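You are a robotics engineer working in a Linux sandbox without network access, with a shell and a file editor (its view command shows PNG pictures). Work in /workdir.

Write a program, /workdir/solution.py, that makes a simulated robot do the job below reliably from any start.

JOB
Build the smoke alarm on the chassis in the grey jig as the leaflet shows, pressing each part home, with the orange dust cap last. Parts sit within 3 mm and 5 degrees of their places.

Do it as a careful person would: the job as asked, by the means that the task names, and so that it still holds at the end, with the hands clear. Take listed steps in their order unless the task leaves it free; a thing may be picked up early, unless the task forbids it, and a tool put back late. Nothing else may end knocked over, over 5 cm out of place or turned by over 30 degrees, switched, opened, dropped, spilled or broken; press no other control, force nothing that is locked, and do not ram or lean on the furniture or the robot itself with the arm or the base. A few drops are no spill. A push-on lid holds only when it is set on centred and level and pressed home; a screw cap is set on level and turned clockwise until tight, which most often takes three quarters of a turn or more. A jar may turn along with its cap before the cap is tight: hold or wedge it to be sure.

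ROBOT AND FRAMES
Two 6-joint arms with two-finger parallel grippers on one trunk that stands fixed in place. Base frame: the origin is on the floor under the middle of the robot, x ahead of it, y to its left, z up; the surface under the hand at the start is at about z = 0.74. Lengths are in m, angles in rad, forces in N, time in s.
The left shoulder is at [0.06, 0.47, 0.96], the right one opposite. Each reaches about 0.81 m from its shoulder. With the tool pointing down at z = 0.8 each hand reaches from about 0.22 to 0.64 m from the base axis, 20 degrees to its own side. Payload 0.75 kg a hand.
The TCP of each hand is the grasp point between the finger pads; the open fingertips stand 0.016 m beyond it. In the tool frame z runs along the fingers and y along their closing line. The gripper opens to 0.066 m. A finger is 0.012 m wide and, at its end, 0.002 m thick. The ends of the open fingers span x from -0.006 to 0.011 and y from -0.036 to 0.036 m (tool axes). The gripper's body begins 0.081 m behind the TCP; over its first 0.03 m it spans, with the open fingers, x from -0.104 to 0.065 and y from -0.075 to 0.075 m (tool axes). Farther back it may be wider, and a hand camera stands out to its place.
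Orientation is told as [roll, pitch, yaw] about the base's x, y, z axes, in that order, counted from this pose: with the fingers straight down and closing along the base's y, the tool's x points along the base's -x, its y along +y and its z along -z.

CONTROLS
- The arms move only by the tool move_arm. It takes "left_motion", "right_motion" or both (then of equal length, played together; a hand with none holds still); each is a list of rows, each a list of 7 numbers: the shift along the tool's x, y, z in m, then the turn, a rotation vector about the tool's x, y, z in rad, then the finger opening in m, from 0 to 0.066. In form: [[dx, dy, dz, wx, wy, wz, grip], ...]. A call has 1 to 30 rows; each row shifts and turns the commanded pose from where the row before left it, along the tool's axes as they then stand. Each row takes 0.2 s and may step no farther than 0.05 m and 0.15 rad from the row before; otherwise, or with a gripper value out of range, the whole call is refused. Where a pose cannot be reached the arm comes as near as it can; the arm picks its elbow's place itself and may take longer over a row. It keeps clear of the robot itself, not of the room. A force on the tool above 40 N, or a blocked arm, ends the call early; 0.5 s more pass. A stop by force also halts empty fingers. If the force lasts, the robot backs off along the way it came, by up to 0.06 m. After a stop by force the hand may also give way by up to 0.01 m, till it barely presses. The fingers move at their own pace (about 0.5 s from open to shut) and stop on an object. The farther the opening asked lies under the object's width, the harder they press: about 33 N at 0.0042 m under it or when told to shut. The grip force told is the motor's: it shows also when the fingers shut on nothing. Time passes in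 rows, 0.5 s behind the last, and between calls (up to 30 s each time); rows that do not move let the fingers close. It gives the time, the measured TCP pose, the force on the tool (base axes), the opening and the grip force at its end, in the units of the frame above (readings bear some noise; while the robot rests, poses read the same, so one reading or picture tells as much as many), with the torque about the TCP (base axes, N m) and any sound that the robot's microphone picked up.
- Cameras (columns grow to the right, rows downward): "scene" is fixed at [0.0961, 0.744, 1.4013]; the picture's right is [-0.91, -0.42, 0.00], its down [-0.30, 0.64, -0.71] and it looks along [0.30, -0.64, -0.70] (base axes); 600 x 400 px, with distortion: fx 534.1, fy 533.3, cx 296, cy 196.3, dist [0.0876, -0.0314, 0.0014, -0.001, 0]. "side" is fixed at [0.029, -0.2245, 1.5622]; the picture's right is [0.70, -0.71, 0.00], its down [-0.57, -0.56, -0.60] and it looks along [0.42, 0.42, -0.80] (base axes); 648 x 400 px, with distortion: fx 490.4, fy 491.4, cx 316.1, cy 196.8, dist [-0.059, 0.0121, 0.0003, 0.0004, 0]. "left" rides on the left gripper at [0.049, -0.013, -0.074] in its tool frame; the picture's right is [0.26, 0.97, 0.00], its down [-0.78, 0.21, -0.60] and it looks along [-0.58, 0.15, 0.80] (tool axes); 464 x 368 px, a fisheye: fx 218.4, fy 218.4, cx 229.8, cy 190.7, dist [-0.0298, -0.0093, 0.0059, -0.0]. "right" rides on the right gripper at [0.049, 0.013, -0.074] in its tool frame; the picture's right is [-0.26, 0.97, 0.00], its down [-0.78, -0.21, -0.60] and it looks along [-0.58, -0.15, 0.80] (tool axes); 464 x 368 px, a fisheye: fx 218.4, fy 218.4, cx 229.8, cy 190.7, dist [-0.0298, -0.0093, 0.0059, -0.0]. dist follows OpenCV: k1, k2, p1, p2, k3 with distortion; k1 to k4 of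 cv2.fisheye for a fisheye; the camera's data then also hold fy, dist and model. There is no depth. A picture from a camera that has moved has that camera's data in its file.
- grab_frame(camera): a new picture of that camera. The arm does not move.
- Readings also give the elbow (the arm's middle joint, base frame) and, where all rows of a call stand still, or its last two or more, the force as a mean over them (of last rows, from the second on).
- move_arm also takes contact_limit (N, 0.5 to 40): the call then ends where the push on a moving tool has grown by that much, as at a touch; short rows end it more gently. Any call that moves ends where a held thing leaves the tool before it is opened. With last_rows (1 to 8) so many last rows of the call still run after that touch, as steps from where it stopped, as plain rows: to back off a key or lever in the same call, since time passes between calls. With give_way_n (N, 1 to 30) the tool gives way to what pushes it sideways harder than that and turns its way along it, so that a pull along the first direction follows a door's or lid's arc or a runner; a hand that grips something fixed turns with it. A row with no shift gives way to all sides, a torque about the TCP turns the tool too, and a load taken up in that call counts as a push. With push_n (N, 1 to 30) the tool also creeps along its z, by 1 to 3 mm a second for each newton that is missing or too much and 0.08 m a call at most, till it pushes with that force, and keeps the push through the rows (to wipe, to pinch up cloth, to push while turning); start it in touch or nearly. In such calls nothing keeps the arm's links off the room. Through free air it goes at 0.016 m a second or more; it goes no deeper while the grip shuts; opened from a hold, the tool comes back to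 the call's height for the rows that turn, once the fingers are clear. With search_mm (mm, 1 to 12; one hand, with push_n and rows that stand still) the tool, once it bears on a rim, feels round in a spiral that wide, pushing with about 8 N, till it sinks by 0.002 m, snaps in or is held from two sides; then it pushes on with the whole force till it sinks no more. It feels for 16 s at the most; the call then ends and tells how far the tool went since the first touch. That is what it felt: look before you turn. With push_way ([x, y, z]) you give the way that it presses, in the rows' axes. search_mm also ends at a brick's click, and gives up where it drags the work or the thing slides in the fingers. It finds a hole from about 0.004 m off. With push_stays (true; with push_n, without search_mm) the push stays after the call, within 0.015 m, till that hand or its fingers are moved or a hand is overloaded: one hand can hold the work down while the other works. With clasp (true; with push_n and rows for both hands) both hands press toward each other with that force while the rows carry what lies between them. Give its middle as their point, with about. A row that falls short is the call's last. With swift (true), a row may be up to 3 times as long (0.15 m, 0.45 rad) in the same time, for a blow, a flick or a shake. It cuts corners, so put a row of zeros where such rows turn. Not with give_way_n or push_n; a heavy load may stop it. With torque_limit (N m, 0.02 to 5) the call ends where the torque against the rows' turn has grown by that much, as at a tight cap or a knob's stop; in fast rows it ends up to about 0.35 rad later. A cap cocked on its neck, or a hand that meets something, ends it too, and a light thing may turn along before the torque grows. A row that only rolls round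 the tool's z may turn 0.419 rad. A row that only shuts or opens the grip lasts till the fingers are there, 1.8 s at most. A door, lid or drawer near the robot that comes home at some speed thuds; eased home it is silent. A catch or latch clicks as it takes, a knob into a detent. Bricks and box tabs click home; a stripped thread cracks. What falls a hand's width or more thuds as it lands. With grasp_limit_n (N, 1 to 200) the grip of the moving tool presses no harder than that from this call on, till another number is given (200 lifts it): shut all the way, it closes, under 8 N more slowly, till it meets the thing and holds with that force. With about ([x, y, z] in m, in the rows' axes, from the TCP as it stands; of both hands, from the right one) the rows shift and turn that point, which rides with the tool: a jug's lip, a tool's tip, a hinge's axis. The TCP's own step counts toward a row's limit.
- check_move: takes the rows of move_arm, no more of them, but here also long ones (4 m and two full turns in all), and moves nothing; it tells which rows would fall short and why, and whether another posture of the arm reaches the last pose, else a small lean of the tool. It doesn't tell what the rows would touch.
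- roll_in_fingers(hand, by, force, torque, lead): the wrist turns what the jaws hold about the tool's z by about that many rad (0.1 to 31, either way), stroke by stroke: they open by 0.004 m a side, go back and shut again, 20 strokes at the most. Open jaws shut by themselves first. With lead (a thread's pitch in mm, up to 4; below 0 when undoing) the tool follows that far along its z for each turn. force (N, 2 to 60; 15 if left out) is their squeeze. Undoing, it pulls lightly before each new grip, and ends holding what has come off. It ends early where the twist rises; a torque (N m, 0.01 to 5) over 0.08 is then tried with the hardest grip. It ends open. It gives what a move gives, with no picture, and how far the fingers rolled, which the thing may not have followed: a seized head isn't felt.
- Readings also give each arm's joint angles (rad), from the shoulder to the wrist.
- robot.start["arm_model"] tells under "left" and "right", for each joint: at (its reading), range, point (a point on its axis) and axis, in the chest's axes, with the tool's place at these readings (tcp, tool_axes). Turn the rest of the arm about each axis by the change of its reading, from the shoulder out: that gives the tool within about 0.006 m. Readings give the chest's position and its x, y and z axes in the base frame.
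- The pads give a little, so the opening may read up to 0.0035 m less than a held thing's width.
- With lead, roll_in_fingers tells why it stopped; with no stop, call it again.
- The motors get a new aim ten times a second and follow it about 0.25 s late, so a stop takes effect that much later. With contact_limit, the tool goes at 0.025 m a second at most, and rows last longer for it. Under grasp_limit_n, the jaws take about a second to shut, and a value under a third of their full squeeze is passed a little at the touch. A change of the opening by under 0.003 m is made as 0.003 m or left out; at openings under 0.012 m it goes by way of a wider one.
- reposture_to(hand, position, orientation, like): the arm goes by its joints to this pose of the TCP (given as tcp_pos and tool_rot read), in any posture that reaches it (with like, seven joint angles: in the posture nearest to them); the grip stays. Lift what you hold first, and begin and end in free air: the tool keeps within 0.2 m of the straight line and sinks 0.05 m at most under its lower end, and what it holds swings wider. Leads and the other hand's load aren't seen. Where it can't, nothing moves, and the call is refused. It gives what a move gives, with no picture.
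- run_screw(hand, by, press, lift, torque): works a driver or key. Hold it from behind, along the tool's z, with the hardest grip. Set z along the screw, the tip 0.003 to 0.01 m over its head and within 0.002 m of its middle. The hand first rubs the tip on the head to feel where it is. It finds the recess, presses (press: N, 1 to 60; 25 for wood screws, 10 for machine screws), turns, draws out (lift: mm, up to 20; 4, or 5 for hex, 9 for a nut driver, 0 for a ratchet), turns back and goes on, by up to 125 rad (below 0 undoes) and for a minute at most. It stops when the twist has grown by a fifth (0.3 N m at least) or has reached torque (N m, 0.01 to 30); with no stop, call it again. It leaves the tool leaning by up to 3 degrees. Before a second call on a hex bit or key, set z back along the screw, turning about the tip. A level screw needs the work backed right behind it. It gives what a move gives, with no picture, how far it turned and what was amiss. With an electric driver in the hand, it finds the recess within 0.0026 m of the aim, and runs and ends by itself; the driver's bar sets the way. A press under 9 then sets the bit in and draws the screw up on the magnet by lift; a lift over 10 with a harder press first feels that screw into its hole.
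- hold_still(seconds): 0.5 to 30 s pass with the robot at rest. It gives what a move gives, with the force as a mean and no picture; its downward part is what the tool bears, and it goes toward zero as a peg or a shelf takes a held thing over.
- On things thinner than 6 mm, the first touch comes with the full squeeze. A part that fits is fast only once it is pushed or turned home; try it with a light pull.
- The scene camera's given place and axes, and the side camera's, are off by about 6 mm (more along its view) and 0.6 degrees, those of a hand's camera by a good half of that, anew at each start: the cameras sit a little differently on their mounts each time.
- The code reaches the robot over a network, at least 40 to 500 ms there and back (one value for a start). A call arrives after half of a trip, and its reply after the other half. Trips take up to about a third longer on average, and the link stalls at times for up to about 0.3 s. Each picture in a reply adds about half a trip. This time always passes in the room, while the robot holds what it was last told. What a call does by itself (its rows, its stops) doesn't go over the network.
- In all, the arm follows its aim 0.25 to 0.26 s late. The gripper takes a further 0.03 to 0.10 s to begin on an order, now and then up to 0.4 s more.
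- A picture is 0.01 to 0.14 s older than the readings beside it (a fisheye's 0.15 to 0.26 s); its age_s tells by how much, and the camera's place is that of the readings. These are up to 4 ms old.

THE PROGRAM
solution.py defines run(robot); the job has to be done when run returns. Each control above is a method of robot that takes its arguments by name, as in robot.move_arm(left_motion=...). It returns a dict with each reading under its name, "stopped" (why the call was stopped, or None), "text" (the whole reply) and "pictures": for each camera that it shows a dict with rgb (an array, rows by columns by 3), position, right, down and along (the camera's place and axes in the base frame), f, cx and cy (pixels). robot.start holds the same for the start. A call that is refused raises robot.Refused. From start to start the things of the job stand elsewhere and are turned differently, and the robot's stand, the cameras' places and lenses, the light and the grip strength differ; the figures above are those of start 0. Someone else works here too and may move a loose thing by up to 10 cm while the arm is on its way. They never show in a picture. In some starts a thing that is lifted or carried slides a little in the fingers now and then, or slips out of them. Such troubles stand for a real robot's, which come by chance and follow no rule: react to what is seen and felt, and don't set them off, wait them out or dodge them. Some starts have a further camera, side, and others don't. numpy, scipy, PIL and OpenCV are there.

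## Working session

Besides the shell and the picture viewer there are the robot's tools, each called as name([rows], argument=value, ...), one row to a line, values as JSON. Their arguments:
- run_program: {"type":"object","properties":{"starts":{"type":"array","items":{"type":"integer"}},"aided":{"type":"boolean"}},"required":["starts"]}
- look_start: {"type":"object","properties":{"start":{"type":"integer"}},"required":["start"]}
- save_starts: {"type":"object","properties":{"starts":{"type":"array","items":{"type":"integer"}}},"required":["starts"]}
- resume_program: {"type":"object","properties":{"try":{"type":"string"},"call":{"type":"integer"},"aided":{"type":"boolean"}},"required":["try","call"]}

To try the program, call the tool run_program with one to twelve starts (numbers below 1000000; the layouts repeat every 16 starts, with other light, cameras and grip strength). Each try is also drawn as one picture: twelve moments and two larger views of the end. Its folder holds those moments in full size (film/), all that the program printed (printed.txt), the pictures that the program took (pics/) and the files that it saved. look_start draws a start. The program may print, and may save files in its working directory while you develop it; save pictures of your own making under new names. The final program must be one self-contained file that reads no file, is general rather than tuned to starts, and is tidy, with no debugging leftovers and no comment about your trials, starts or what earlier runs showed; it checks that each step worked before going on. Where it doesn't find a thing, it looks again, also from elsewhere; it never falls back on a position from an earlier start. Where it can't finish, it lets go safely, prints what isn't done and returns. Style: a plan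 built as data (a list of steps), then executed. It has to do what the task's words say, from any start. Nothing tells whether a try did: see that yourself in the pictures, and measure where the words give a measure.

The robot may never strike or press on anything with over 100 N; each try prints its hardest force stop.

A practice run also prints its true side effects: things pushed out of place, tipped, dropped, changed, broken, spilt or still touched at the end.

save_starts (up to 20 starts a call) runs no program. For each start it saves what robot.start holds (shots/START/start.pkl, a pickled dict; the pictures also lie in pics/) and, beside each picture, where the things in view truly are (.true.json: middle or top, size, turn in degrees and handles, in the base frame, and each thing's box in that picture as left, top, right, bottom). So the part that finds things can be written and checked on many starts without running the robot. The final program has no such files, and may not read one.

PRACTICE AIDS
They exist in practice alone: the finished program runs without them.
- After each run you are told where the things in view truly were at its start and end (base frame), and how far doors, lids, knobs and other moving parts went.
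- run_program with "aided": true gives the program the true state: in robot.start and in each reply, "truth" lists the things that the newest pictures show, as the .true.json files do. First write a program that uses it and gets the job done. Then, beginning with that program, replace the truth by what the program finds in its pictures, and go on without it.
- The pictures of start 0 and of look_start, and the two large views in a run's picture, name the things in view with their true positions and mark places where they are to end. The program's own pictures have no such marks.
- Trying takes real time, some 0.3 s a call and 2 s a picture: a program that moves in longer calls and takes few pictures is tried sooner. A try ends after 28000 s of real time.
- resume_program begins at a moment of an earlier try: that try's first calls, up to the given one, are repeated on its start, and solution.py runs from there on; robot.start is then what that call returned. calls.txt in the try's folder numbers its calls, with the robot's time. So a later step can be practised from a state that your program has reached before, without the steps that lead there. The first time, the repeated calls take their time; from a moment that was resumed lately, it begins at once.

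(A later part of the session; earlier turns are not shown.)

```bash
cd /workdir && cat src/a_geometry.py src/c_models.py
```

```text
import contextlib
import functools
import itertools
from dataclasses import dataclass, field

import cv2
import numpy as np
from scipy.spatial import ConvexHull
from scipy.spatial.transform import Rotation

cv2.setNumThreads(1)

# ---------------------------------------------------------------- geometry

MM = 1e-3
DEG = np.pi / 180
UP = np.array([0.0, 0.0, 1.0])
DOWN = np.diag([-1.0, 1.0, -1.0])
TABLE = 0.74
OPEN = 0.066


def turn(axis, angle):
    """Rotation about one coordinate axis; takes arrays of angles too."""
    angle = np.asarray(angle, float)
    i, j = (axis + 1) % 3, (axis + 2) % 3
    R = np.zeros(angle.shape + (3, 3))
    R[..., axis, axis] = 1
    R[..., i, i] = R[..., j, j] = np.cos(angle)
    R[..., j, i] = np.sin(angle)
    R[..., i, j] = -np.sin(angle)
    return R


def rx(angle):
    return turn(0, angle)


def ry(angle):
    return turn(1, angle)


def rz(angle):
    return turn(2, angle)


def expm(vector):
    return cv2.Rodrigues(np.asarray(vector, float))[0]


def logm(R):
    return Rotation.from_matrix(R).as_rotvec()


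def norm(vector):
    return np.linalg.norm(vector, axis=-1)


def angle_between(a, b):
    return np.arctan2(norm(np.cross(a, b)), np.dot(a, b))


def swing(a, b):
    """The smallest rotation that takes direction a to direction b."""
    axis = np.cross(a, b)
    if norm(axis) < 1e-9:
        axis = np.cross(a, [0.6, 0.48, 0.64])
    return expm(axis / norm(axis) * angle_between(a, b))


def frame(R=np.eye(3), p=(0, 0, 0)):
    R, p = np.asarray(R), np.asarray(p)
    T = np.zeros(np.broadcast_shapes(R.shape[:-2], p.shape[:-1]) + (4, 4))
    T[..., :3, :3], T[..., :3, 3], T[..., 3, 3] = R, p, 1
    return T


def inv(T):
    return frame(T[:3, :3].T, -T[:3, :3].T @ T[:3, 3])


def apply(T, points):
    return np.asarray(points) @ T[:3, :3].T + T[:3, 3]


def shifted(T, by):
    return frame(p=by) @ T


def raised(T, by):
    return shifted(T, by * UP)


def moved(T, step, pivot):
    """T after a step of three shifts and three turns about the pivot."""
    R = expm(step[3:])
    return frame(R, pivot + step[:3] - R @ pivot) @ T


def step_to(T, origin, pivot):
    """The step about the pivot that takes origin to T."""
    D = T @ inv(origin)
    return np.r_[apply(D, pivot) - pivot, logm(D[:3, :3])]


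def spread(metres, degrees):
    """Covariance of a pose from one or three deviations of place and of turn."""
    return np.diag(np.r_[np.ones(3) * metres, np.ones(3) * degrees * DEG] ** 2)


# ---------------------------------------------------------------- kinematics

SIDE = {"left": -1, "right": 1}
UPPER_ARM = np.array([0.05955, 0.0, 0.3])
FOREARM = 0.3
WRIST_TO_TCP = 0.1997
WRIST_AXES = np.array([[0.0, 0, 1], [0, 1, 0], [-1, 0, 0]])


def shoulder(side):
    return np.array([0.06, -SIDE[side] * 0.47, 0.96])


def forward(side, q):
    """The TCP for joint angles: waist, shoulder, elbow, forearm, wrist, roll."""
    upper = rz(q[0]) @ ry(q[1])
    fore = upper @ ry(q[2] - np.pi / 2)
    R = fore @ rx(q[3]) @ ry(q[4]) @ rx(q[5]) @ WRIST_AXES
    return frame(R, shoulder(side) + upper @ UPPER_ARM + FOREARM * fore[:, 0] + WRIST_TO_TCP * R[:, 2])


def inverse(side, T, longest=1.0):
    """Joint angles for one or many TCP poses, and the wrist's distance from the shoulder."""
    wrist = T[..., :3, 3] - WRIST_TO_TCP * T[..., :3, 2] - shoulder(side)
    reach, upper, crook = np.minimum(norm(wrist), longest), norm(UPPER_ARM), np.arctan2(UPPER_ARM[0], UPPER_ARM[2])
    lift = np.arccos(np.clip((upper ** 2 + reach ** 2 - FOREARM ** 2) / (2 * upper * reach), -1, 1))
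    bend = np.arccos(np.clip((upper ** 2 + FOREARM ** 2 - reach ** 2) / (2 * upper * FOREARM), -1, 1))
    waist = np.arctan2(wrist[..., 1], wrist[..., 0])
    pitch = np.arccos(wrist[..., 2] / norm(wrist)) - lift - crook
    elbow = np.pi - bend + crook
    M = np.swapaxes(rz(waist) @ ry(pitch + elbow - np.pi / 2), -1, -2) @ T[..., :3, :3] @ WRIST_AXES.T
    return np.stack([waist, pitch, elbow, np.arctan2(M[..., 1, 0], -M[..., 2, 0]),
                     np.arccos(np.clip(M[..., 0, 0], -1, 1)), np.arctan2(M[..., 0, 1], M[..., 0, 2])], -1), reach


def jacobian(pose_at, at, pivot):
    """Steps about the pivot for a unit change of each argument of pose_at."""
    base, columns = inv(pose_at(at)), []
    for nudge in np.eye(len(at)) * 1e-6:
        D = pose_at(at + nudge) @ base
        columns.append(np.r_[apply(D, pivot) - pivot, D[2, 1], D[0, 2], D[1, 0]] / 1e-6)
    return np.array(columns).T
from b_vision import *  # dev

# ---------------------------------------------------------------- the things of the job, in mm

WHITE, GREY, DARK, BLACK = (175, 172, 182), (66, 68, 72), (48, 50, 54), (30, 31, 35)
RED, ORANGE, YELLOW, BRASS = (145, 28, 28), (185, 90, 38), (170, 138, 36), (165, 125, 30)
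GREEN, BLUE, STEEL = (38, 82, 55), (42, 72, 142), (170, 170, 170)
WOOD, PINK = (165, 148, 108), (170, 122, 140)


def prism(outline, z0, z1, colour):
    return Convex([(x, y, z) for x, y in outline for z in (z0, z1)], colour)


def block(x, y, width, depth, z0, z1, colour):
    return prism([(x + i * width / 2, y + j * depth / 2) for i in (-1, 1) for j in (-1, 1)], z0, z1, colour)


def rod(x, y, radius, z0, z1, colour):
    return Lathe([(0, z0), (radius, z0), (radius, z1), (0, z1)], colour, (x, y, 0))


def tube(x, y, inner, outer, z0, z1, colour):
    return Lathe([(inner, z0), (outer, z0), (outer, z1), (inner, z1), (inner, z0)], colour, (x, y, 0))


def chassis_solids():
    return [
        block(0, 0, 124.9, 114.9, 0, 7.8, GREY), block(0, 0, 164, 24.3, 0, 4, GREY),
        rod(-72.2, 0, 4.3, 4, 6.5, STEEL), rod(72.2, 0, 4.3, 4, 6.5, STEEL),
        Lathe([(50.5, 14.3), (50.5, 17.4), (47, 17.4), (47, 23.8), (44.1, 23.8), (44.1, 17.9), (0, 17.9)], WHITE),
        *[block(x, 0, 4.1, 40, 17, 20.6, WHITE) for x in (-32, 0, 28)],
        *[block(x, 29.75, 5.4, 2.7, 17, 23.7, WHITE) for x in (-21, 15)],
        Lathe([(3.1, 17), (3.1, 24.2), (0.8, 26.9), (0, 26.9)], WHITE, (34.5, 22.4, 0)),
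        tube(-19.55, -33.85, 3.4, 5, 17, 29.2, [DARK, DARK, GREY, (22, 22, 24)]),
        tube(19.55, -33.85, 3.4, 5, 17, 29.2, [RED, RED, (165, 40, 38), (65, 10, 10)]),
        *[rod(x, -33.85, 3.4, 17.9, 18.4, BLACK) for x in (-19.55, 19.55)],
        block(0, -48.85, 3.7, 3.7, 14.3, 17.6, RED)]


def board_solids():
    outline = [(-39.9, -17.4), (-39.9, 17.2), (-31.7, 27.6), (22.3, 27.6), (40.2, 10.2), (40.2, -17.4),
               (32.1, -27.6), (-31.8, -27.6)]
    chips = [(-13.8, 23.5, 5.7, 2.7), (8.2, 24, 7.8, 2.5), (-11.8, -23.7, 8.5, 4), (4.1, -24.1, 3.5, 2.8),
             (14.1, -23.1, 4.6, 4.8)]
    solids = [prism(outline, 0, 1.6, GREEN), tube(0, 0, 17.7, 19.5, 1, 3.4, BLACK),
              tube(30.6, 0, 8.5, 9.6, 1, 5.4, BLACK), block(-30.5, 0, 12.1, 36.8, 1, 2.7, DARK),
              block(-30.5, 19.1, 10.5, 0.9, 1, 14.7, RED), block(-30.5, -19.1, 10.5, 0.9, 1, 14.7, STEEL)]
    solids += [block(-30.5 + x, y, 2.2, 3.5, 1, 7.9, BLACK) for x in (-9.9, 9.9) for y in (-11, 11)]
    solids += [block(*chip, 1, 3.8, DARK) for chip in chips]
    for y, colour in ((-6.8, YELLOW), (6.8, BLUE)):
        for side in (-1, 1):
            solids += [block(side * 7, y, 1.6, 11.6, 1, 5.5, colour), block(0, y + side * 5, 12.4, 1.6, 1, 5.5, colour)]
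    return solids


def optic_solids(colour):
    return [block(0, 0, 12, 8, 0, 16, colour),
            Lathe([(0, -4.1), (2.1, -4.1), (2.1, 4.1), (0, 4.1)], (18, 18, 20), (0, 0, 11), rx(np.pi / 2))]


def cover_solids():
    holes = [(-19.7, -33.8, 5.4), (19.5, -33.8, 4)]
    return [
        Lathe([(50.5, 0), (50.5, 24.6), (48.7, 27.7), (23.8, 29.7)], WHITE, holes=holes),
        Lathe([(23.8, 29.7), (23.8, 47.4), (21.7, 49), (0, 49)], WHITE),
        block(0, 0, 33.9, 18.8, 48, 49.1, (130, 45, 48)), block(0, -50.1, 3.8, 1.2, 0.7, 19.8, RED),
        *[block(0, y, 22.8, 4.5, 48, 49.15, (165, 100, 105)) for y in (-3.4, 3.4)],
        *[Lathe([(r, 28), (r, 26.5), (r, 15), (0, 15)], [WHITE, BLACK, BLACK], (x, y, 0)) for x, y, r in holes],
        *[Lathe([(r + 0.6, 29.8), (r - 0.6, 29.8)], BLACK, arc=14 * DEG) for r in (32.9, 36.3, 39.8)]]


def holder_solids():
    shaded = (120, 80, 92)
    solids = [block(0, 0, 124, 236, 0, 6, PINK)]
    solids += [block(x, y, 2.5, 3.5, 6, 15, shaded) for x in (21, 41) for y in (18, 39)]
    for x in (-31, 31):
        solids += [tube(x, -30.5, 3.5, 5.7, 6, 13.8, [shaded, shaded, PINK, DARK]), rod(x, -30.5, 3.5, 6, 6.2, DARK)]
        solids += [block(x + i * 7.7, -87, 2, 13.4, 6, 11, shaded) for i in (-1, 1)]
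        solids += [block(x, -87 + i * 5.7, 17.4, 2, 6, 11, shaded) for i in (-1, 1)]
    return solids


def cup_solids(radius, inner, height, colours):
    """A round part that is open at the bottom."""
    return [Lathe([(0, height - 2), (inner, height - 2), (inner, 0), (radius, 0), (radius, height), (0, height)],
                  colours)]


def finger_solids(gap):
    """Both fingers in the hand's frame, whose origin lies between the very tips."""
    pieces = [[(-5, 0, 2), (5, 0, 2), (16.4, -54.1, 18.8), (7.2, -59.4, 20.4), (0, -14.9, 6.6)],
              [(-5, 0, 2), (0, 0, 2), (0.5, -14.9, 6.6), (-24.7, -72.9, 24.7), (-29.7, -70.8, 24)],
              [(16.4, -54.1, 18.8), (24.4, -63.7, 19.8), (24.7, -71, 18.5), (19.9, -76.5, 18.5), (18, -67, 18.5),
               (7.2, -59.4, 18.8)],
              [(-23.7, -72.9, 18.5), (16.8, -72.9, 18.5), (-23.7, -96, 18.5), (16.8, -96, 18.5)]]
    inner = gap / MM / 2 + 0.2
    return [Convex([(x, side * (inner - 0.096 * z + out), z) for x, z, thick in piece for out in (0, thick)],
                   (30, 29, 29)) for piece in pieces for side in (-1, 1)]


ON_SIDE, ON_BACK, ON_HEAD = np.eye(3)
STANDING = -ON_HEAD
ROUND_RESTS = STANDING, ON_BACK, ON_HEAD
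BOX_RESTS = ON_BACK, STANDING, ON_SIDE, ON_HEAD
ROUND = 48


@dataclass
class Pinch:
    """A way to close on a part: along which of its axes, on what width and about which point."""
    axis: int
    width: float
    point: tuple
    thin_walled: bool = False

    def __post_init__(self):
        self.width, self.point = self.width * MM, np.array(self.point) * MM
        self.opening = min(self.width + 16 * MM, OPEN)
        self.squeeze, self.give = (14, 9 * MM) if self.thin_walled else (200, 4.5 * MM)


@dataclass(eq=False)
class Kind:
    """A sort of part: how it looks and rests, and where the fingers take it."""
    name: str
    solids: list
    rests: tuple = (STANDING,)
    pinches: tuple = ()
    symmetry: int = 1

    def __post_init__(self):
        self.round = self.symmetry == ROUND
        self.points = points_of(self.solids)
        self.middle = (self.points.min(0) + self.points.max(0)) / 2
        self.radius = norm(self.points - self.middle).max()
        for pinch in self.pinches:
            pinch.round = pinch.thin_walled or self.round and pinch.axis != 2
        self.slender = np.ptp(self.points[:, 2]) > 3 * np.ptp(self.points[:, 0])

    def resting(self, down, yaw, place=(0, 0), support=TABLE):
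        """The pose with that side down on a level support."""
        R = rz(yaw) @ swing(down, -UP)
        height = ((self.points - self.middle) @ down).max()
        return frame(R, np.r_[place[:2], support + height] - R @ self.middle)

    def alike(self, pose):
        """The poses that are all one to the part."""
        return pose @ frame(rz(np.arange(0, 360, 360 / self.symmetry) * DEG))

    def ways_to_rest(self, place=(0, 0), support=TABLE, step=30):
        yaws = np.arange(0, 360, 15 if self.radius > 0.04 else step) * DEG
        return [self.resting(down, yaw, place, support) for down in self.rests
                for yaw in (yaws[:1] if self.round and down[2] else yaws)]


OPTIC_PINCHES = Pinch(0, 12, (0, -0.8, 10)), Pinch(1, 8, (0, 0, 10.5)), Pinch(2, 16, (0, -0.8, 8))
CHASSIS = Kind("chassis", chassis_solids())
HOLDER = Kind("parts holder", holder_solids())
REST = Kind("board rest", [block(0, 0, 100, 40, 0, 4, PINK)] + [block(x, 0, 8, 40, 4, 14, PINK) for x in (-26, 26)])
BOARD = Kind("circuit board", board_solids(), pinches=(Pinch(1, 39.1, (-30.5, 0, 8)),))
SENSOR = Kind("yellow sensor", optic_solids(YELLOW), BOX_RESTS, OPTIC_PINCHES, 2)
EMITTER = Kind("blue emitter", optic_solids(BLUE), BOX_RESTS, OPTIC_PINCHES, 2)
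CELL = Kind("cell", [Lathe([(0, -16.6), (8, -16.6), (8, 8.3), (8, 15.9), (2.3, 15.9), (2.3, 17), (0, 17)],
                           [(190, 190, 192)] * 2 + [RED] * 2 + [STEEL] * 2)],
            (ON_BACK, STANDING), (Pinch(1, 16, (0, 0, 0)), Pinch(2, 33.6, (0, 0, 0.2))), ROUND)
HORN = Kind("horn", [Lathe([(0, 0), (8, 0), (8, 14), (2, 14), (0, 14)], [BRASS] * 3 + [BLACK])],
            ROUND_RESTS, (Pinch(1, 16, (0, 0, 8.5)), Pinch(2, 14, (0, 0, 7))), ROUND)
CHAMBER = Kind("smoke chamber", cup_solids(17, 15.5, 25.7, [(15, 15, 16)] * 2 + [BLACK, (20, 20, 22), (40, 41, 46)]),
               ROUND_RESTS, (Pinch(1, 34, (0, 0, 16)),), ROUND)
SCREEN = Kind("insect screen", [tube(0, 0, 17.5, 19, 0, 19, [(135,) * 3, 0.95, (135,) * 3, 0.8])],
              (STANDING, ON_BACK), (Pinch(1, 38, (0, 0, 13)),), ROUND)
PIPE = Kind("light pipe", [rod(0, 0, 2.9, 0, 31, (155, 42, 40))],
            (STANDING, ON_BACK), (Pinch(1, 5.8, (0, 0, 21)),), ROUND)
PLUNGER = Kind("test plunger", [Lathe([(0, 0), (3, 0), (3, 12.4), (4.5, 12.4), (4.5, 32), (0, 32)], GREY)],
               ROUND_RESTS, (Pinch(1, 9, (0, 0, 22)),), ROUND)
COVER = Kind("cover", cover_solids(), pinches=(Pinch(1, 47.6, (0, 0, 39), True),))
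CAP = Kind("dust cap", cup_solids(27, 24.5, 20.8, ORANGE), ROUND_RESTS, (Pinch(1, 54, (0, 0, 11), True),), ROUND)
```

```bash
cd /workdir && cat src/b_vision.py
```

```text
from a_geometry import *  # dev

# ---------------------------------------------------------------- cameras and drawing


class Lens:
    """Projection of one camera."""

    def __init__(self, picture):
        self.fisheye = picture.get("model") == "fisheye"
        self.focal = np.array([picture["f"], picture.get("fy", picture["f"])])
        self.centre = np.array([picture["cx"], picture["cy"]])
        self.k = np.r_[picture.get("dist", []), np.zeros(5)]
        self.size = picture["rgb"].shape[1::-1]
        self.grids = {}
        self.clear = self.rays(1)[2] > (np.cos(1.07) if self.fisheye else 0)

    def distort(self, xy):
        k, x, y = self.k, xy[..., 0], xy[..., 1]
        r2 = np.minimum(x * x + y * y, 3 if self.fisheye else 1)
        if self.fisheye:
            return xy * (1 + r2 * (k[0] + r2 * (k[1] + r2 * (k[2] + r2 * k[3]))))[..., None]
        scale = 1 + r2 * (k[0] + r2 * (k[1] + r2 * k[4]))
        return np.stack([x * scale + 2 * k[2] * x * y + k[3] * (r2 + 2 * x * x),
                         y * scale + 2 * k[3] * x * y + k[2] * (r2 + 2 * y * y)], -1)

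    def project(self, X):
        r = norm(X[..., :2]) + 1e-12
        scale = np.arctan2(r, X[..., 2]) / r if self.fisheye else 1 / np.maximum(X[..., 2], 1e-3)
        return self.centre + self.focal * self.distort(X[..., :2] * scale[..., None])

    def unproject(self, pixels):
        xy = seen = (pixels - self.centre) / self.focal
        for _ in range(6):
            xy = xy + seen - self.distort(xy)
        r = norm(xy)[..., None] + 1e-12
        angle = r if self.fisheye else np.arctan(r)
        return np.concatenate([xy / r * np.sin(angle), np.cos(angle)], -1)

    def rays(self, fine):
        """Ray directions, fine by fine to a pixel."""
        if fine not in self.grids:
            grid = np.meshgrid(*[(np.arange(n * fine) + 0.5) / fine - 0.5 for n in self.size])
            self.grids[fine] = np.ascontiguousarray(self.unproject(np.stack(grid, -1)).transpose(2, 0, 1), np.float32)
        return self.grids[fine]

    def window(self, X, margin, within=None):
        """Pixel box round the points, or None if they are out of view."""
        x0, y0, x1, y1 = within or (0, 0, *self.size)
        pixels = self.project(X)
        low = np.floor(pixels.min(0) - margin).astype(int)
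        high = np.ceil(pixels.max(0) + margin + 1).astype(int)
        box = max(low[0], x0), max(low[1], y0), min(high[0], x1), min(high[1], y1)
        return box if box[2] > box[0] and box[3] > box[1] else None

    def flow(self, X, pivot):
        """Pixel motion of points for each part of a step about the pivot."""
        pixels = self.project(X)
        shift = np.stack([(self.project(X + 1e-5 * axis) - pixels) / 1e-5 for axis in np.eye(3)], -1)
        return np.concatenate([shift, np.cross((X - pivot)[:, None], shift)], -1)


class Convex:
    """A convex solid from its corners in mm."""

    def __init__(self, corners, colour):
        corners = np.array(corners, float) * MM
        planes = ConvexHull(corners).equations
        planes = planes[np.unique(planes.round(4) + 0.0, axis=0, return_index=True)[1]]
        self.normals, self.offsets = planes[:, :3].astype(np.float32), -planes[:, 3]
        self.colours = [colour] * len(planes)
        self.points = np.unique(((corners[:, None] + corners) / 2).reshape(-1, 3), axis=0)

    def hits(self, eye, rays):
        gap = (self.offsets - self.normals @ eye).astype(np.float32)
        front = np.flatnonzero(gap < 0)
        if len(front):
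            nearness = self.normals @ rays / gap[:, None]
            entry = nearness[front].min(0)
            hit = np.flatnonzero(entry > np.maximum(nearness[gap >= 0].max(0), 0))
            face = front[nearness[:, hit][front].argmin(0)]
            yield hit, 1 / entry[hit], face, self.normals[face].T


class Lathe:
    """A profile of (r, z) in mm turned about z, solid on its left, with one colour a segment."""

    def __init__(self, profile, colours, at=(0, 0, 0), R=np.eye(3), holes=(), arc=None):
        self.profile = np.array(profile, np.float32) * MM
        self.colours = colours if isinstance(colours, list) else [colours] * (len(profile) - 1)
        self.at, self.R, self.holes, self.arc = np.array(at) * MM, R, np.array(holes) * MM, arc
        angles = np.arange(16) * np.pi / 8 if arc is None else np.linspace(-arc, arc, 5)
        ring = [(r * np.cos(a), r * np.sin(a), z) for a in angles for r, z in self.profile]
        self.points = np.unique(np.array(ring) @ R.T + self.at, axis=0)

    def hits(self, eye, rays):
        ex, ey, ez = (self.R.T @ (eye - self.at)).astype(np.float32)
        dx, dy, dz = self.R.T.astype(np.float32) @ rays
        aa, bb, cc = dx * dx + dy * dy, ex * dx + ey * dy, ex * ex + ey * ey
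        for face, ((r0, z0), (r1, z1)) in enumerate(zip(self.profile, self.profile[1:])):
            if z0 == z1:
                if (ez - z0) * (r0 - r1) <= 0:
                    continue
                t = (z0 - ez) / dz
                level, low, high = cc + t * (2 * bb + t * aa), min(r0, r1) ** 2, max(r0, r1) ** 2
            else:
                slope = (r1 - r0) / (z1 - z0)
                e = r0 + slope * (ez - z0)
                a, b = aa - slope * slope * dz * dz, bb - slope * e * dz
                t = (-b - np.sign(z1 - z0) * np.sqrt(b * b - a * (cc - e * e))) / a
                level, low, high = ez + t * dz, min(z0, z1), max(z0, z1)
            hit = np.flatnonzero((t > 0) & (level >= low) & (level <= high))
            t = t[hit]
            x, y = ex + t * dx[hit], ey + t * dy[hit]
            keep = np.abs(np.arctan2(y, x)) < self.arc if self.arc else np.ones(len(hit), bool)
            for hx, hy, radius in self.holes:
                keep &= np.hypot(x - hx, y - hy) > radius
            hit, t, x, y = hit[keep], t[keep], x[keep], y[keep]
            length = np.hypot(r1 - r0, z1 - z0)
            out = (z1 - z0) / length / (np.hypot(x, y) + 1e-9)
            normals = np.stack([x * out, y * out, np.full(len(hit), (r0 - r1) / length)])
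            yield hit, t, np.full(len(hit), face), self.R @ normals


class Canvas:
    """Depth, face and shade of solids drawn into a window of a picture."""

    def __init__(self, view, window, fine, under=None):
        self.view, self.window, self.fine = view, window, fine
        shape = (window[3] - window[1]) * fine, (window[2] - window[0]) * fine
        self.depth = under.depth.copy() if under else np.full(shape, 9, np.float32)
        self.face = under.face.copy() if under else np.zeros(shape, np.int32)
        self.shade = under.shade.copy() if under else np.ones(shape, np.float32)
        self.colours = list(under.colours) if under else [(0, 0, 0)]

    def draw(self, bodies):
        """Bodies are pairs of solids and their pose in the camera's frame."""
        lens, fine, (x0, y0) = self.view.lens, self.fine, self.window[:2]
        index = np.arange(self.depth.size).reshape(self.depth.shape)
        depth, face, shade = self.depth.ravel(), self.face.ravel(), self.shade.ravel()
        for solids, T in bodies:
            back = inv(T)
            light = back[:3, :3] @ self.view.up
            for solid in solids:
                first = len(self.colours)
                self.colours += solid.colours
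                box = lens.window(apply(T, solid.points), 2, self.window)
                if box is None:
                    continue
                a, b, c, d = np.array(box) * fine
                rays = back[:3, :3].astype(np.float32) @ lens.rays(fine)[:, b:d, a:c].reshape(3, -1)
                cells = index[b - y0 * fine:d - y0 * fine, a - x0 * fine:c - x0 * fine].ravel()
                with np.errstate(divide="ignore", invalid="ignore"):
                    for hit, t, faces, normals in solid.hits(back[:3, 3], rays):
                        nearer = t < depth[cells[hit]]
                        at = cells[hit][nearer]
                        depth[at], face[at] = t[nearer], first + faces[nearer]
                        shade[at] = np.maximum(0.62 + 0.38 * light @ normals[:, nearer], 0.4)
        return self

    def crop(self, image):
        x0, y0, x1, y1 = self.window
        return image[y0:y1, x0:x1]

    def sample(self, layer):
        return layer[self.fine // 2::self.fine, self.fine // 2::self.fine]

    def soften(self, layer):
        """A finely drawn layer as the lens would show it."""
        if self.fine > 1:
            layer = cv2.resize(layer, None, fx=1 / self.fine, fy=1 / self.fine, interpolation=cv2.INTER_AREA)
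        return blur(layer, SHARPNESS)

    def dyed(self, ground):
        """The faces' colours. A plain number stands for metal that mirrors that share of its surroundings."""
        return np.array([np.multiply(c, ground) if np.isscalar(c) else c for c in self.colours], np.float32)

    def image(self, colours):
        return self.soften(np.take(colours, self.face, axis=0) * self.shade[..., None])

    def light(self, colours):
        return self.soften(np.take(linear(colours), self.face, axis=0) * self.shade[..., None] ** GAMMA)

    def cover(self, first=1):
        return self.soften((self.face >= first).astype(np.float32))


SHARPNESS = 0.7
GAMMA = 2.2


def blur(image, sigma):
    return cv2.GaussianBlur(image, (0, 0), sigma)


def band(image, sigma):
    return blur(image, sigma) - blur(image, 2.5 * sigma + 2.5)


def linear(image):
    return (image / 100) ** GAMMA


def contrast(light, sigma):
    """Band-passed light, scaled like grey levels. Edges stay in place however soft the lens is."""
    level = blur(light, 2.5 * sigma + 2.5)
    return (blur(light, sigma) - level) * (100 / GAMMA) * (level + 0.02) ** (1 / GAMMA - 1)


def slopes(image):
    gx, gy = cv2.Scharr(image, -1, 1, 0, scale=1 / 32), cv2.Scharr(image, -1, 0, 1, scale=1 / 32)
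    return gx, gy, (gx * gx + gy * gy).sum(-1)


def disc(radius):
    return cv2.getStructuringElement(cv2.MORPH_ELLIPSE, (2 * int(radius) + 1,) * 2)


def points_of(solids):
    return np.vstack([solid.points for solid in solids])


# ---------------------------------------------------------------- matching models to pictures

COARSE = (2.5, 5, 0.002)
MEDIUM = (1.2, 3, 0.02)
FINE = (0.5, 2, 0.2)


@dataclass
class Fit:
    """A model's pose in a camera's frame, what the picture tells of it, and how well it matches."""
    pose: np.ndarray
    information: np.ndarray = field(default_factory=lambda: np.zeros((6, 6)))
    edges: float = 0.0
    colour: float = 0.0
    outline: float = 0.0
    hue: float = 0.0
    pull: np.ndarray = None

    @property
    def score(self):
        return max(self.edges, 0) * max(self.colour, 0)

    @property
    def proof(self):
        """A stricter score, for telling what a thing is."""
        return self.score * self.outline * self.hue


class Matcher:
    """Fits one model to a picture, with other models in front of it and behind it."""

    def __init__(self, view, solids, middle, pose, others, margin, axis):
        self.view, self.solids, self.middle, self.axis = view, solids, middle, axis
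        self.points = points_of(solids)
        window = view.lens.window(apply(pose, self.points), margin)
        self.visible = (window is not None and min(window[2] - window[0], window[3] - window[1]) > 12
                        and view.lens.clear[window[1]:window[3], window[0]:window[2]].any())
        if self.visible:
            fine = 1 if (window[2] - window[0]) * (window[3] - window[1]) > 22000 else 2
            self.behind = Canvas(view, window, fine).draw(others)
            self.first = len(self.behind.colours)
            self.real = self.behind.crop(view.rgb).astype(np.float32)
            self.light = linear(self.real)
            self.valid = self.behind.crop(view.lens.clear)
            self.inside = cv2.erode(self.valid.astype(np.uint8), np.ones((7, 7)), borderValue=0) > 0

    def drawn(self, pose):
        return Canvas(self.view, self.behind.window, self.behind.fine, self.behind).draw([(self.solids, pose)])

    def backdrop(self, cover, reach):
        """The picture with everything that is modelled painted over from its surroundings."""
        free = (cv2.dilate(cover, disc(reach - 1)) < 0.03) & self.valid
        weight = free.astype(np.float32)
        kept = self.real * weight[..., None]
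        mean = kept.sum((0, 1)) / weight.sum() if free.any() else self.real.mean((0, 1))
        sigma = 1 + 0.6 * reach
        filled = (blur(kept, sigma) + 1e-4 * mean) / (blur(weight, sigma) + 1e-4)[..., None]
        return np.where(free[..., None], self.real, filled)

    def paint(self, canvas, reach, freedom):
        """The light that the picture should show, with each face's colour adapted to it."""
        cover = canvas.cover()
        self.ground = self.backdrop(cover, reach)
        ground = self.ground * (1 - cover)[..., None]
        rest = (self.real - ground) * self.valid[..., None]
        colours = canvas.dyed(np.median(self.ground[self.valid], 0))
        image = canvas.image(colours) * self.valid[..., None]
        gain = (rest * image).sum((0, 1)) / ((image * image).sum((0, 1)) + 1e-3)
        gain = np.clip(np.clip(gain, 0.85 * gain.mean(), 1.15 * gain.mean()), 0.5, 1.7)
        self.nominal = colours = colours * gain
        image *= gain
        faces, shade = canvas.sample(canvas.face).ravel(), (canvas.sample(canvas.shade) * self.valid).ravel()
        area = np.bincount(faces, shade * shade, len(colours))[:, None]
        for again in (True, False):
            missing = blur(rest - image, SHARPNESS).reshape(-1, 3)
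            pull = np.stack([np.bincount(faces, channel * shade, len(colours)) for channel in missing.T], 1)
            change = (pull + (self.nominal - colours) / freedom) / (area + 1 / freedom)
            colours = np.clip(colours + change, 0, 400).astype(np.float32)
            colours[0] = 0
            if again:
                image = canvas.image(colours) * self.valid[..., None]
        self.adapted = colours
        return self.lit(canvas)

    def lit(self, canvas):
        light = linear(self.ground) * (1 - canvas.cover())[..., None] + canvas.light(self.adapted)
        return np.where(self.valid[..., None], np.maximum(light, 0), self.light)

    def slide(self, pose, reach):
        """Shifts the model across the picture to where it matches best."""
        lens = self.view.lens
        window = lens.window(apply(pose, self.points), 6)
        if window is None:
            return pose, 0.0
        canvas = Canvas(self.view, window, 1).draw([(self.solids, pose)])
        shown = (canvas.face > 0) & canvas.crop(lens.clear)
        if shown.sum() < 10:
            return pose, 0.0
        x0, y0, x1, y1 = self.behind.window
        hidden = self.behind.sample(self.behind.depth) < np.median(canvas.depth[shown]) - 0.01
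        usable = cv2.erode((self.valid & ~hidden).astype(np.uint8), np.ones((5, 5)))
        if not usable.any():
            return pose, 0.0
        ground = np.median(self.real[usable > 0], 0)
        picture = np.zeros((lens.size[1] + 2 * reach, lens.size[0] + 2 * reach, 3), np.float32)
        picture[y0 + reach:y1 + reach, x0 + reach:x1 + reach] = (
            band(np.where(usable[..., None] > 0, self.real, ground), 1.0) * usable[..., None])
        picture = picture[window[1]:window[3] + 2 * reach, window[0]:window[2] + 2 * reach]
        near = cv2.dilate(shown.astype(np.float32), np.ones((7, 7)))
        model = canvas.image(canvas.dyed(ground)) + ground * (1 - canvas.cover())[..., None]
        model = band(model, 1.0) * near[..., None]
        power = (model * model).sum() + 1e-3
        energy = np.maximum(cv2.matchTemplate((picture * picture).sum(-1), near, cv2.TM_CCORR), 0)
        match = cv2.matchTemplate(picture, model, cv2.TM_CCORR) / np.sqrt(power * (energy + 0.1 * power))
        best = np.array(np.unravel_index(match.argmax(), match.shape)[::-1]) - reach
        pixel = np.argwhere(shown).mean(0)[::-1] + window[:2]
        before, after = lens.unproject(np.array([pixel, pixel + best]))
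        return shifted(pose, (after - before) * np.median(canvas.depth[shown])), float(match.max())

    def in_front(self, canvas, reach):
        """The pixels that have the model as the nearest thing within reach, and the model's depth there."""
        depth, mine = canvas.sample(canvas.depth), canvas.sample(canvas.face) >= self.first
        own, other = (cv2.erode(np.where(mask, depth, 9).astype(np.float32), disc(reach)) for mask in (mine, ~mine))
        return own < other, np.where(mine & (depth < own + 0.004), depth, own)

    def align(self, pose, expected, covariance, levels):
        """Moves the model until its edges lie on those of the picture."""
        lens, fit = self.view.lens, Fit(pose)
        corner, prior, pivot = self.behind.window[:2], np.linalg.inv(covariance), apply(expected, self.middle)
        levels, repeats = list(levels), 6
        while levels:
            sigma, reach, freedom = levels[0]
            start = pose
            canvas = self.drawn(start)
            model, real = contrast(self.paint(canvas, reach, freedom), sigma), contrast(self.light, sigma)
            gx, gy, strength = slopes(model)
            foreign = slopes(contrast(self.lit(self.behind), sigma))[2] * (1 - canvas.cover(self.first)) ** 2
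            front, depth = self.in_front(canvas, 2 + 1.3 * sigma)
            v, u = np.nonzero(front & self.inside & (strength > (1 + sigma) ** -2 + 4 * foreign))
            if len(u) < 12:
                return Fit(pose)
            stride = max(1, len(u) // 3000)
            v, u = v[::stride], u[::stride]
            X = (lens.rays(1)[:, v + corner[1], u + corner[0]] * depth[v, u]).T.astype(float)
            flow = lens.flow(X, pivot)
            if self.axis is not None:
                axis = start[:3, :3] @ self.axis
                flow[..., 3:] -= (flow[..., 3:] @ axis)[..., None] * axis
            J = gx[v, u][:, :, None] * flow[:, None, 0] + gy[v, u][:, :, None] * flow[:, None, 1]
            wanted = model[v, u]
            for _ in range(6):
                pixels = (lens.project(apply(pose @ inv(start), X)) - corner).astype(np.float32)
                seen = cv2.remap(real, pixels[:, :1], pixels[:, 1:], cv2.INTER_LINEAR, None, cv2.BORDER_REPLICATE)[:, 0]
                error = ((seen - wanted) ** 2).sum(1)
                noise = np.median(error) + 1
                weight = stride / (1 + error / (4 * noise + 0.5 * strength[v, u])) / (13 * noise * (1 + sigma) ** 2)
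                weighted = (J * weight[:, None, None]).reshape(-1, 6).T
                information = weighted @ J.reshape(-1, 6)
                pull = weighted @ (wanted - seen).ravel() - prior @ step_to(pose, expected, pivot)
                step = np.linalg.solve(information + prior, pull)
                pose = moved(pose, step, pivot)
                if np.abs(flow[::10] @ step).max() < 0.03:
                    break
            fit = Fit(pose, information, likeness(seen, wanted))
            if repeats and np.percentile(norm(pixels - np.c_[u, v]), 90) > 0.2 + 0.6 * sigma:
                repeats -= 1
            else:
                levels.pop(0)
        fit.outline, (fit.colour, fit.hue) = self.outline_match(canvas), self.colour_match(canvas)
        return fit

    def outline_match(self, canvas):
        """The share of the model's free outline along which the picture has an edge."""
        nx, ny, steep = slopes(np.dstack([canvas.cover(self.first)] * 3))
        gx, gy, strength = slopes(tone(blur(self.real, 0.7)))
        along = 3 * ((gx * nx + gy * ny) ** 2).sum(-1) / (steep + 1e-6) / (strength + 0.025 ** 2)
        weight = steep * self.inside * self.in_front(canvas, 2)[0]
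        return float((along * weight).sum() / (weight.sum() + 1e-6))

    def colour_match(self, canvas):
        """How well the model's own colours explain what differs from a picture without it, and how well its hues do."""
        mine = (canvas.cover(self.first) > 0.5) & self.valid
        if not mine.any():
            return 0.0, 0.0
        without = self.behind.image(self.adapted) + self.ground * (1 - self.behind.cover())[..., None]
        model = canvas.image(self.nominal) + self.ground * (1 - canvas.cover())[..., None]
        seen, wanted = (self.real - without)[mine], (model - without)[mine]
        strength = min(1.0, 1.5 * np.linalg.norm(seen) / (np.linalg.norm(wanted) + 1e-6))
        a, b = (np.maximum(blur(image, 1.0)[mine], 0) + 10 for image in (self.real, model))
        off_hue = norm(a / norm(a)[:, None] - b / norm(b)[:, None]).mean()
        return likeness(seen, wanted) * strength, float(np.exp(-(off_hue / 0.3) ** 2))


def tone(image):
    return np.log(image.astype(np.float32) + 25)


def likeness(a, b):
    return float((a * b).sum() / np.sqrt((a * a).sum() * (b * b).sum() + 1e-6))
```

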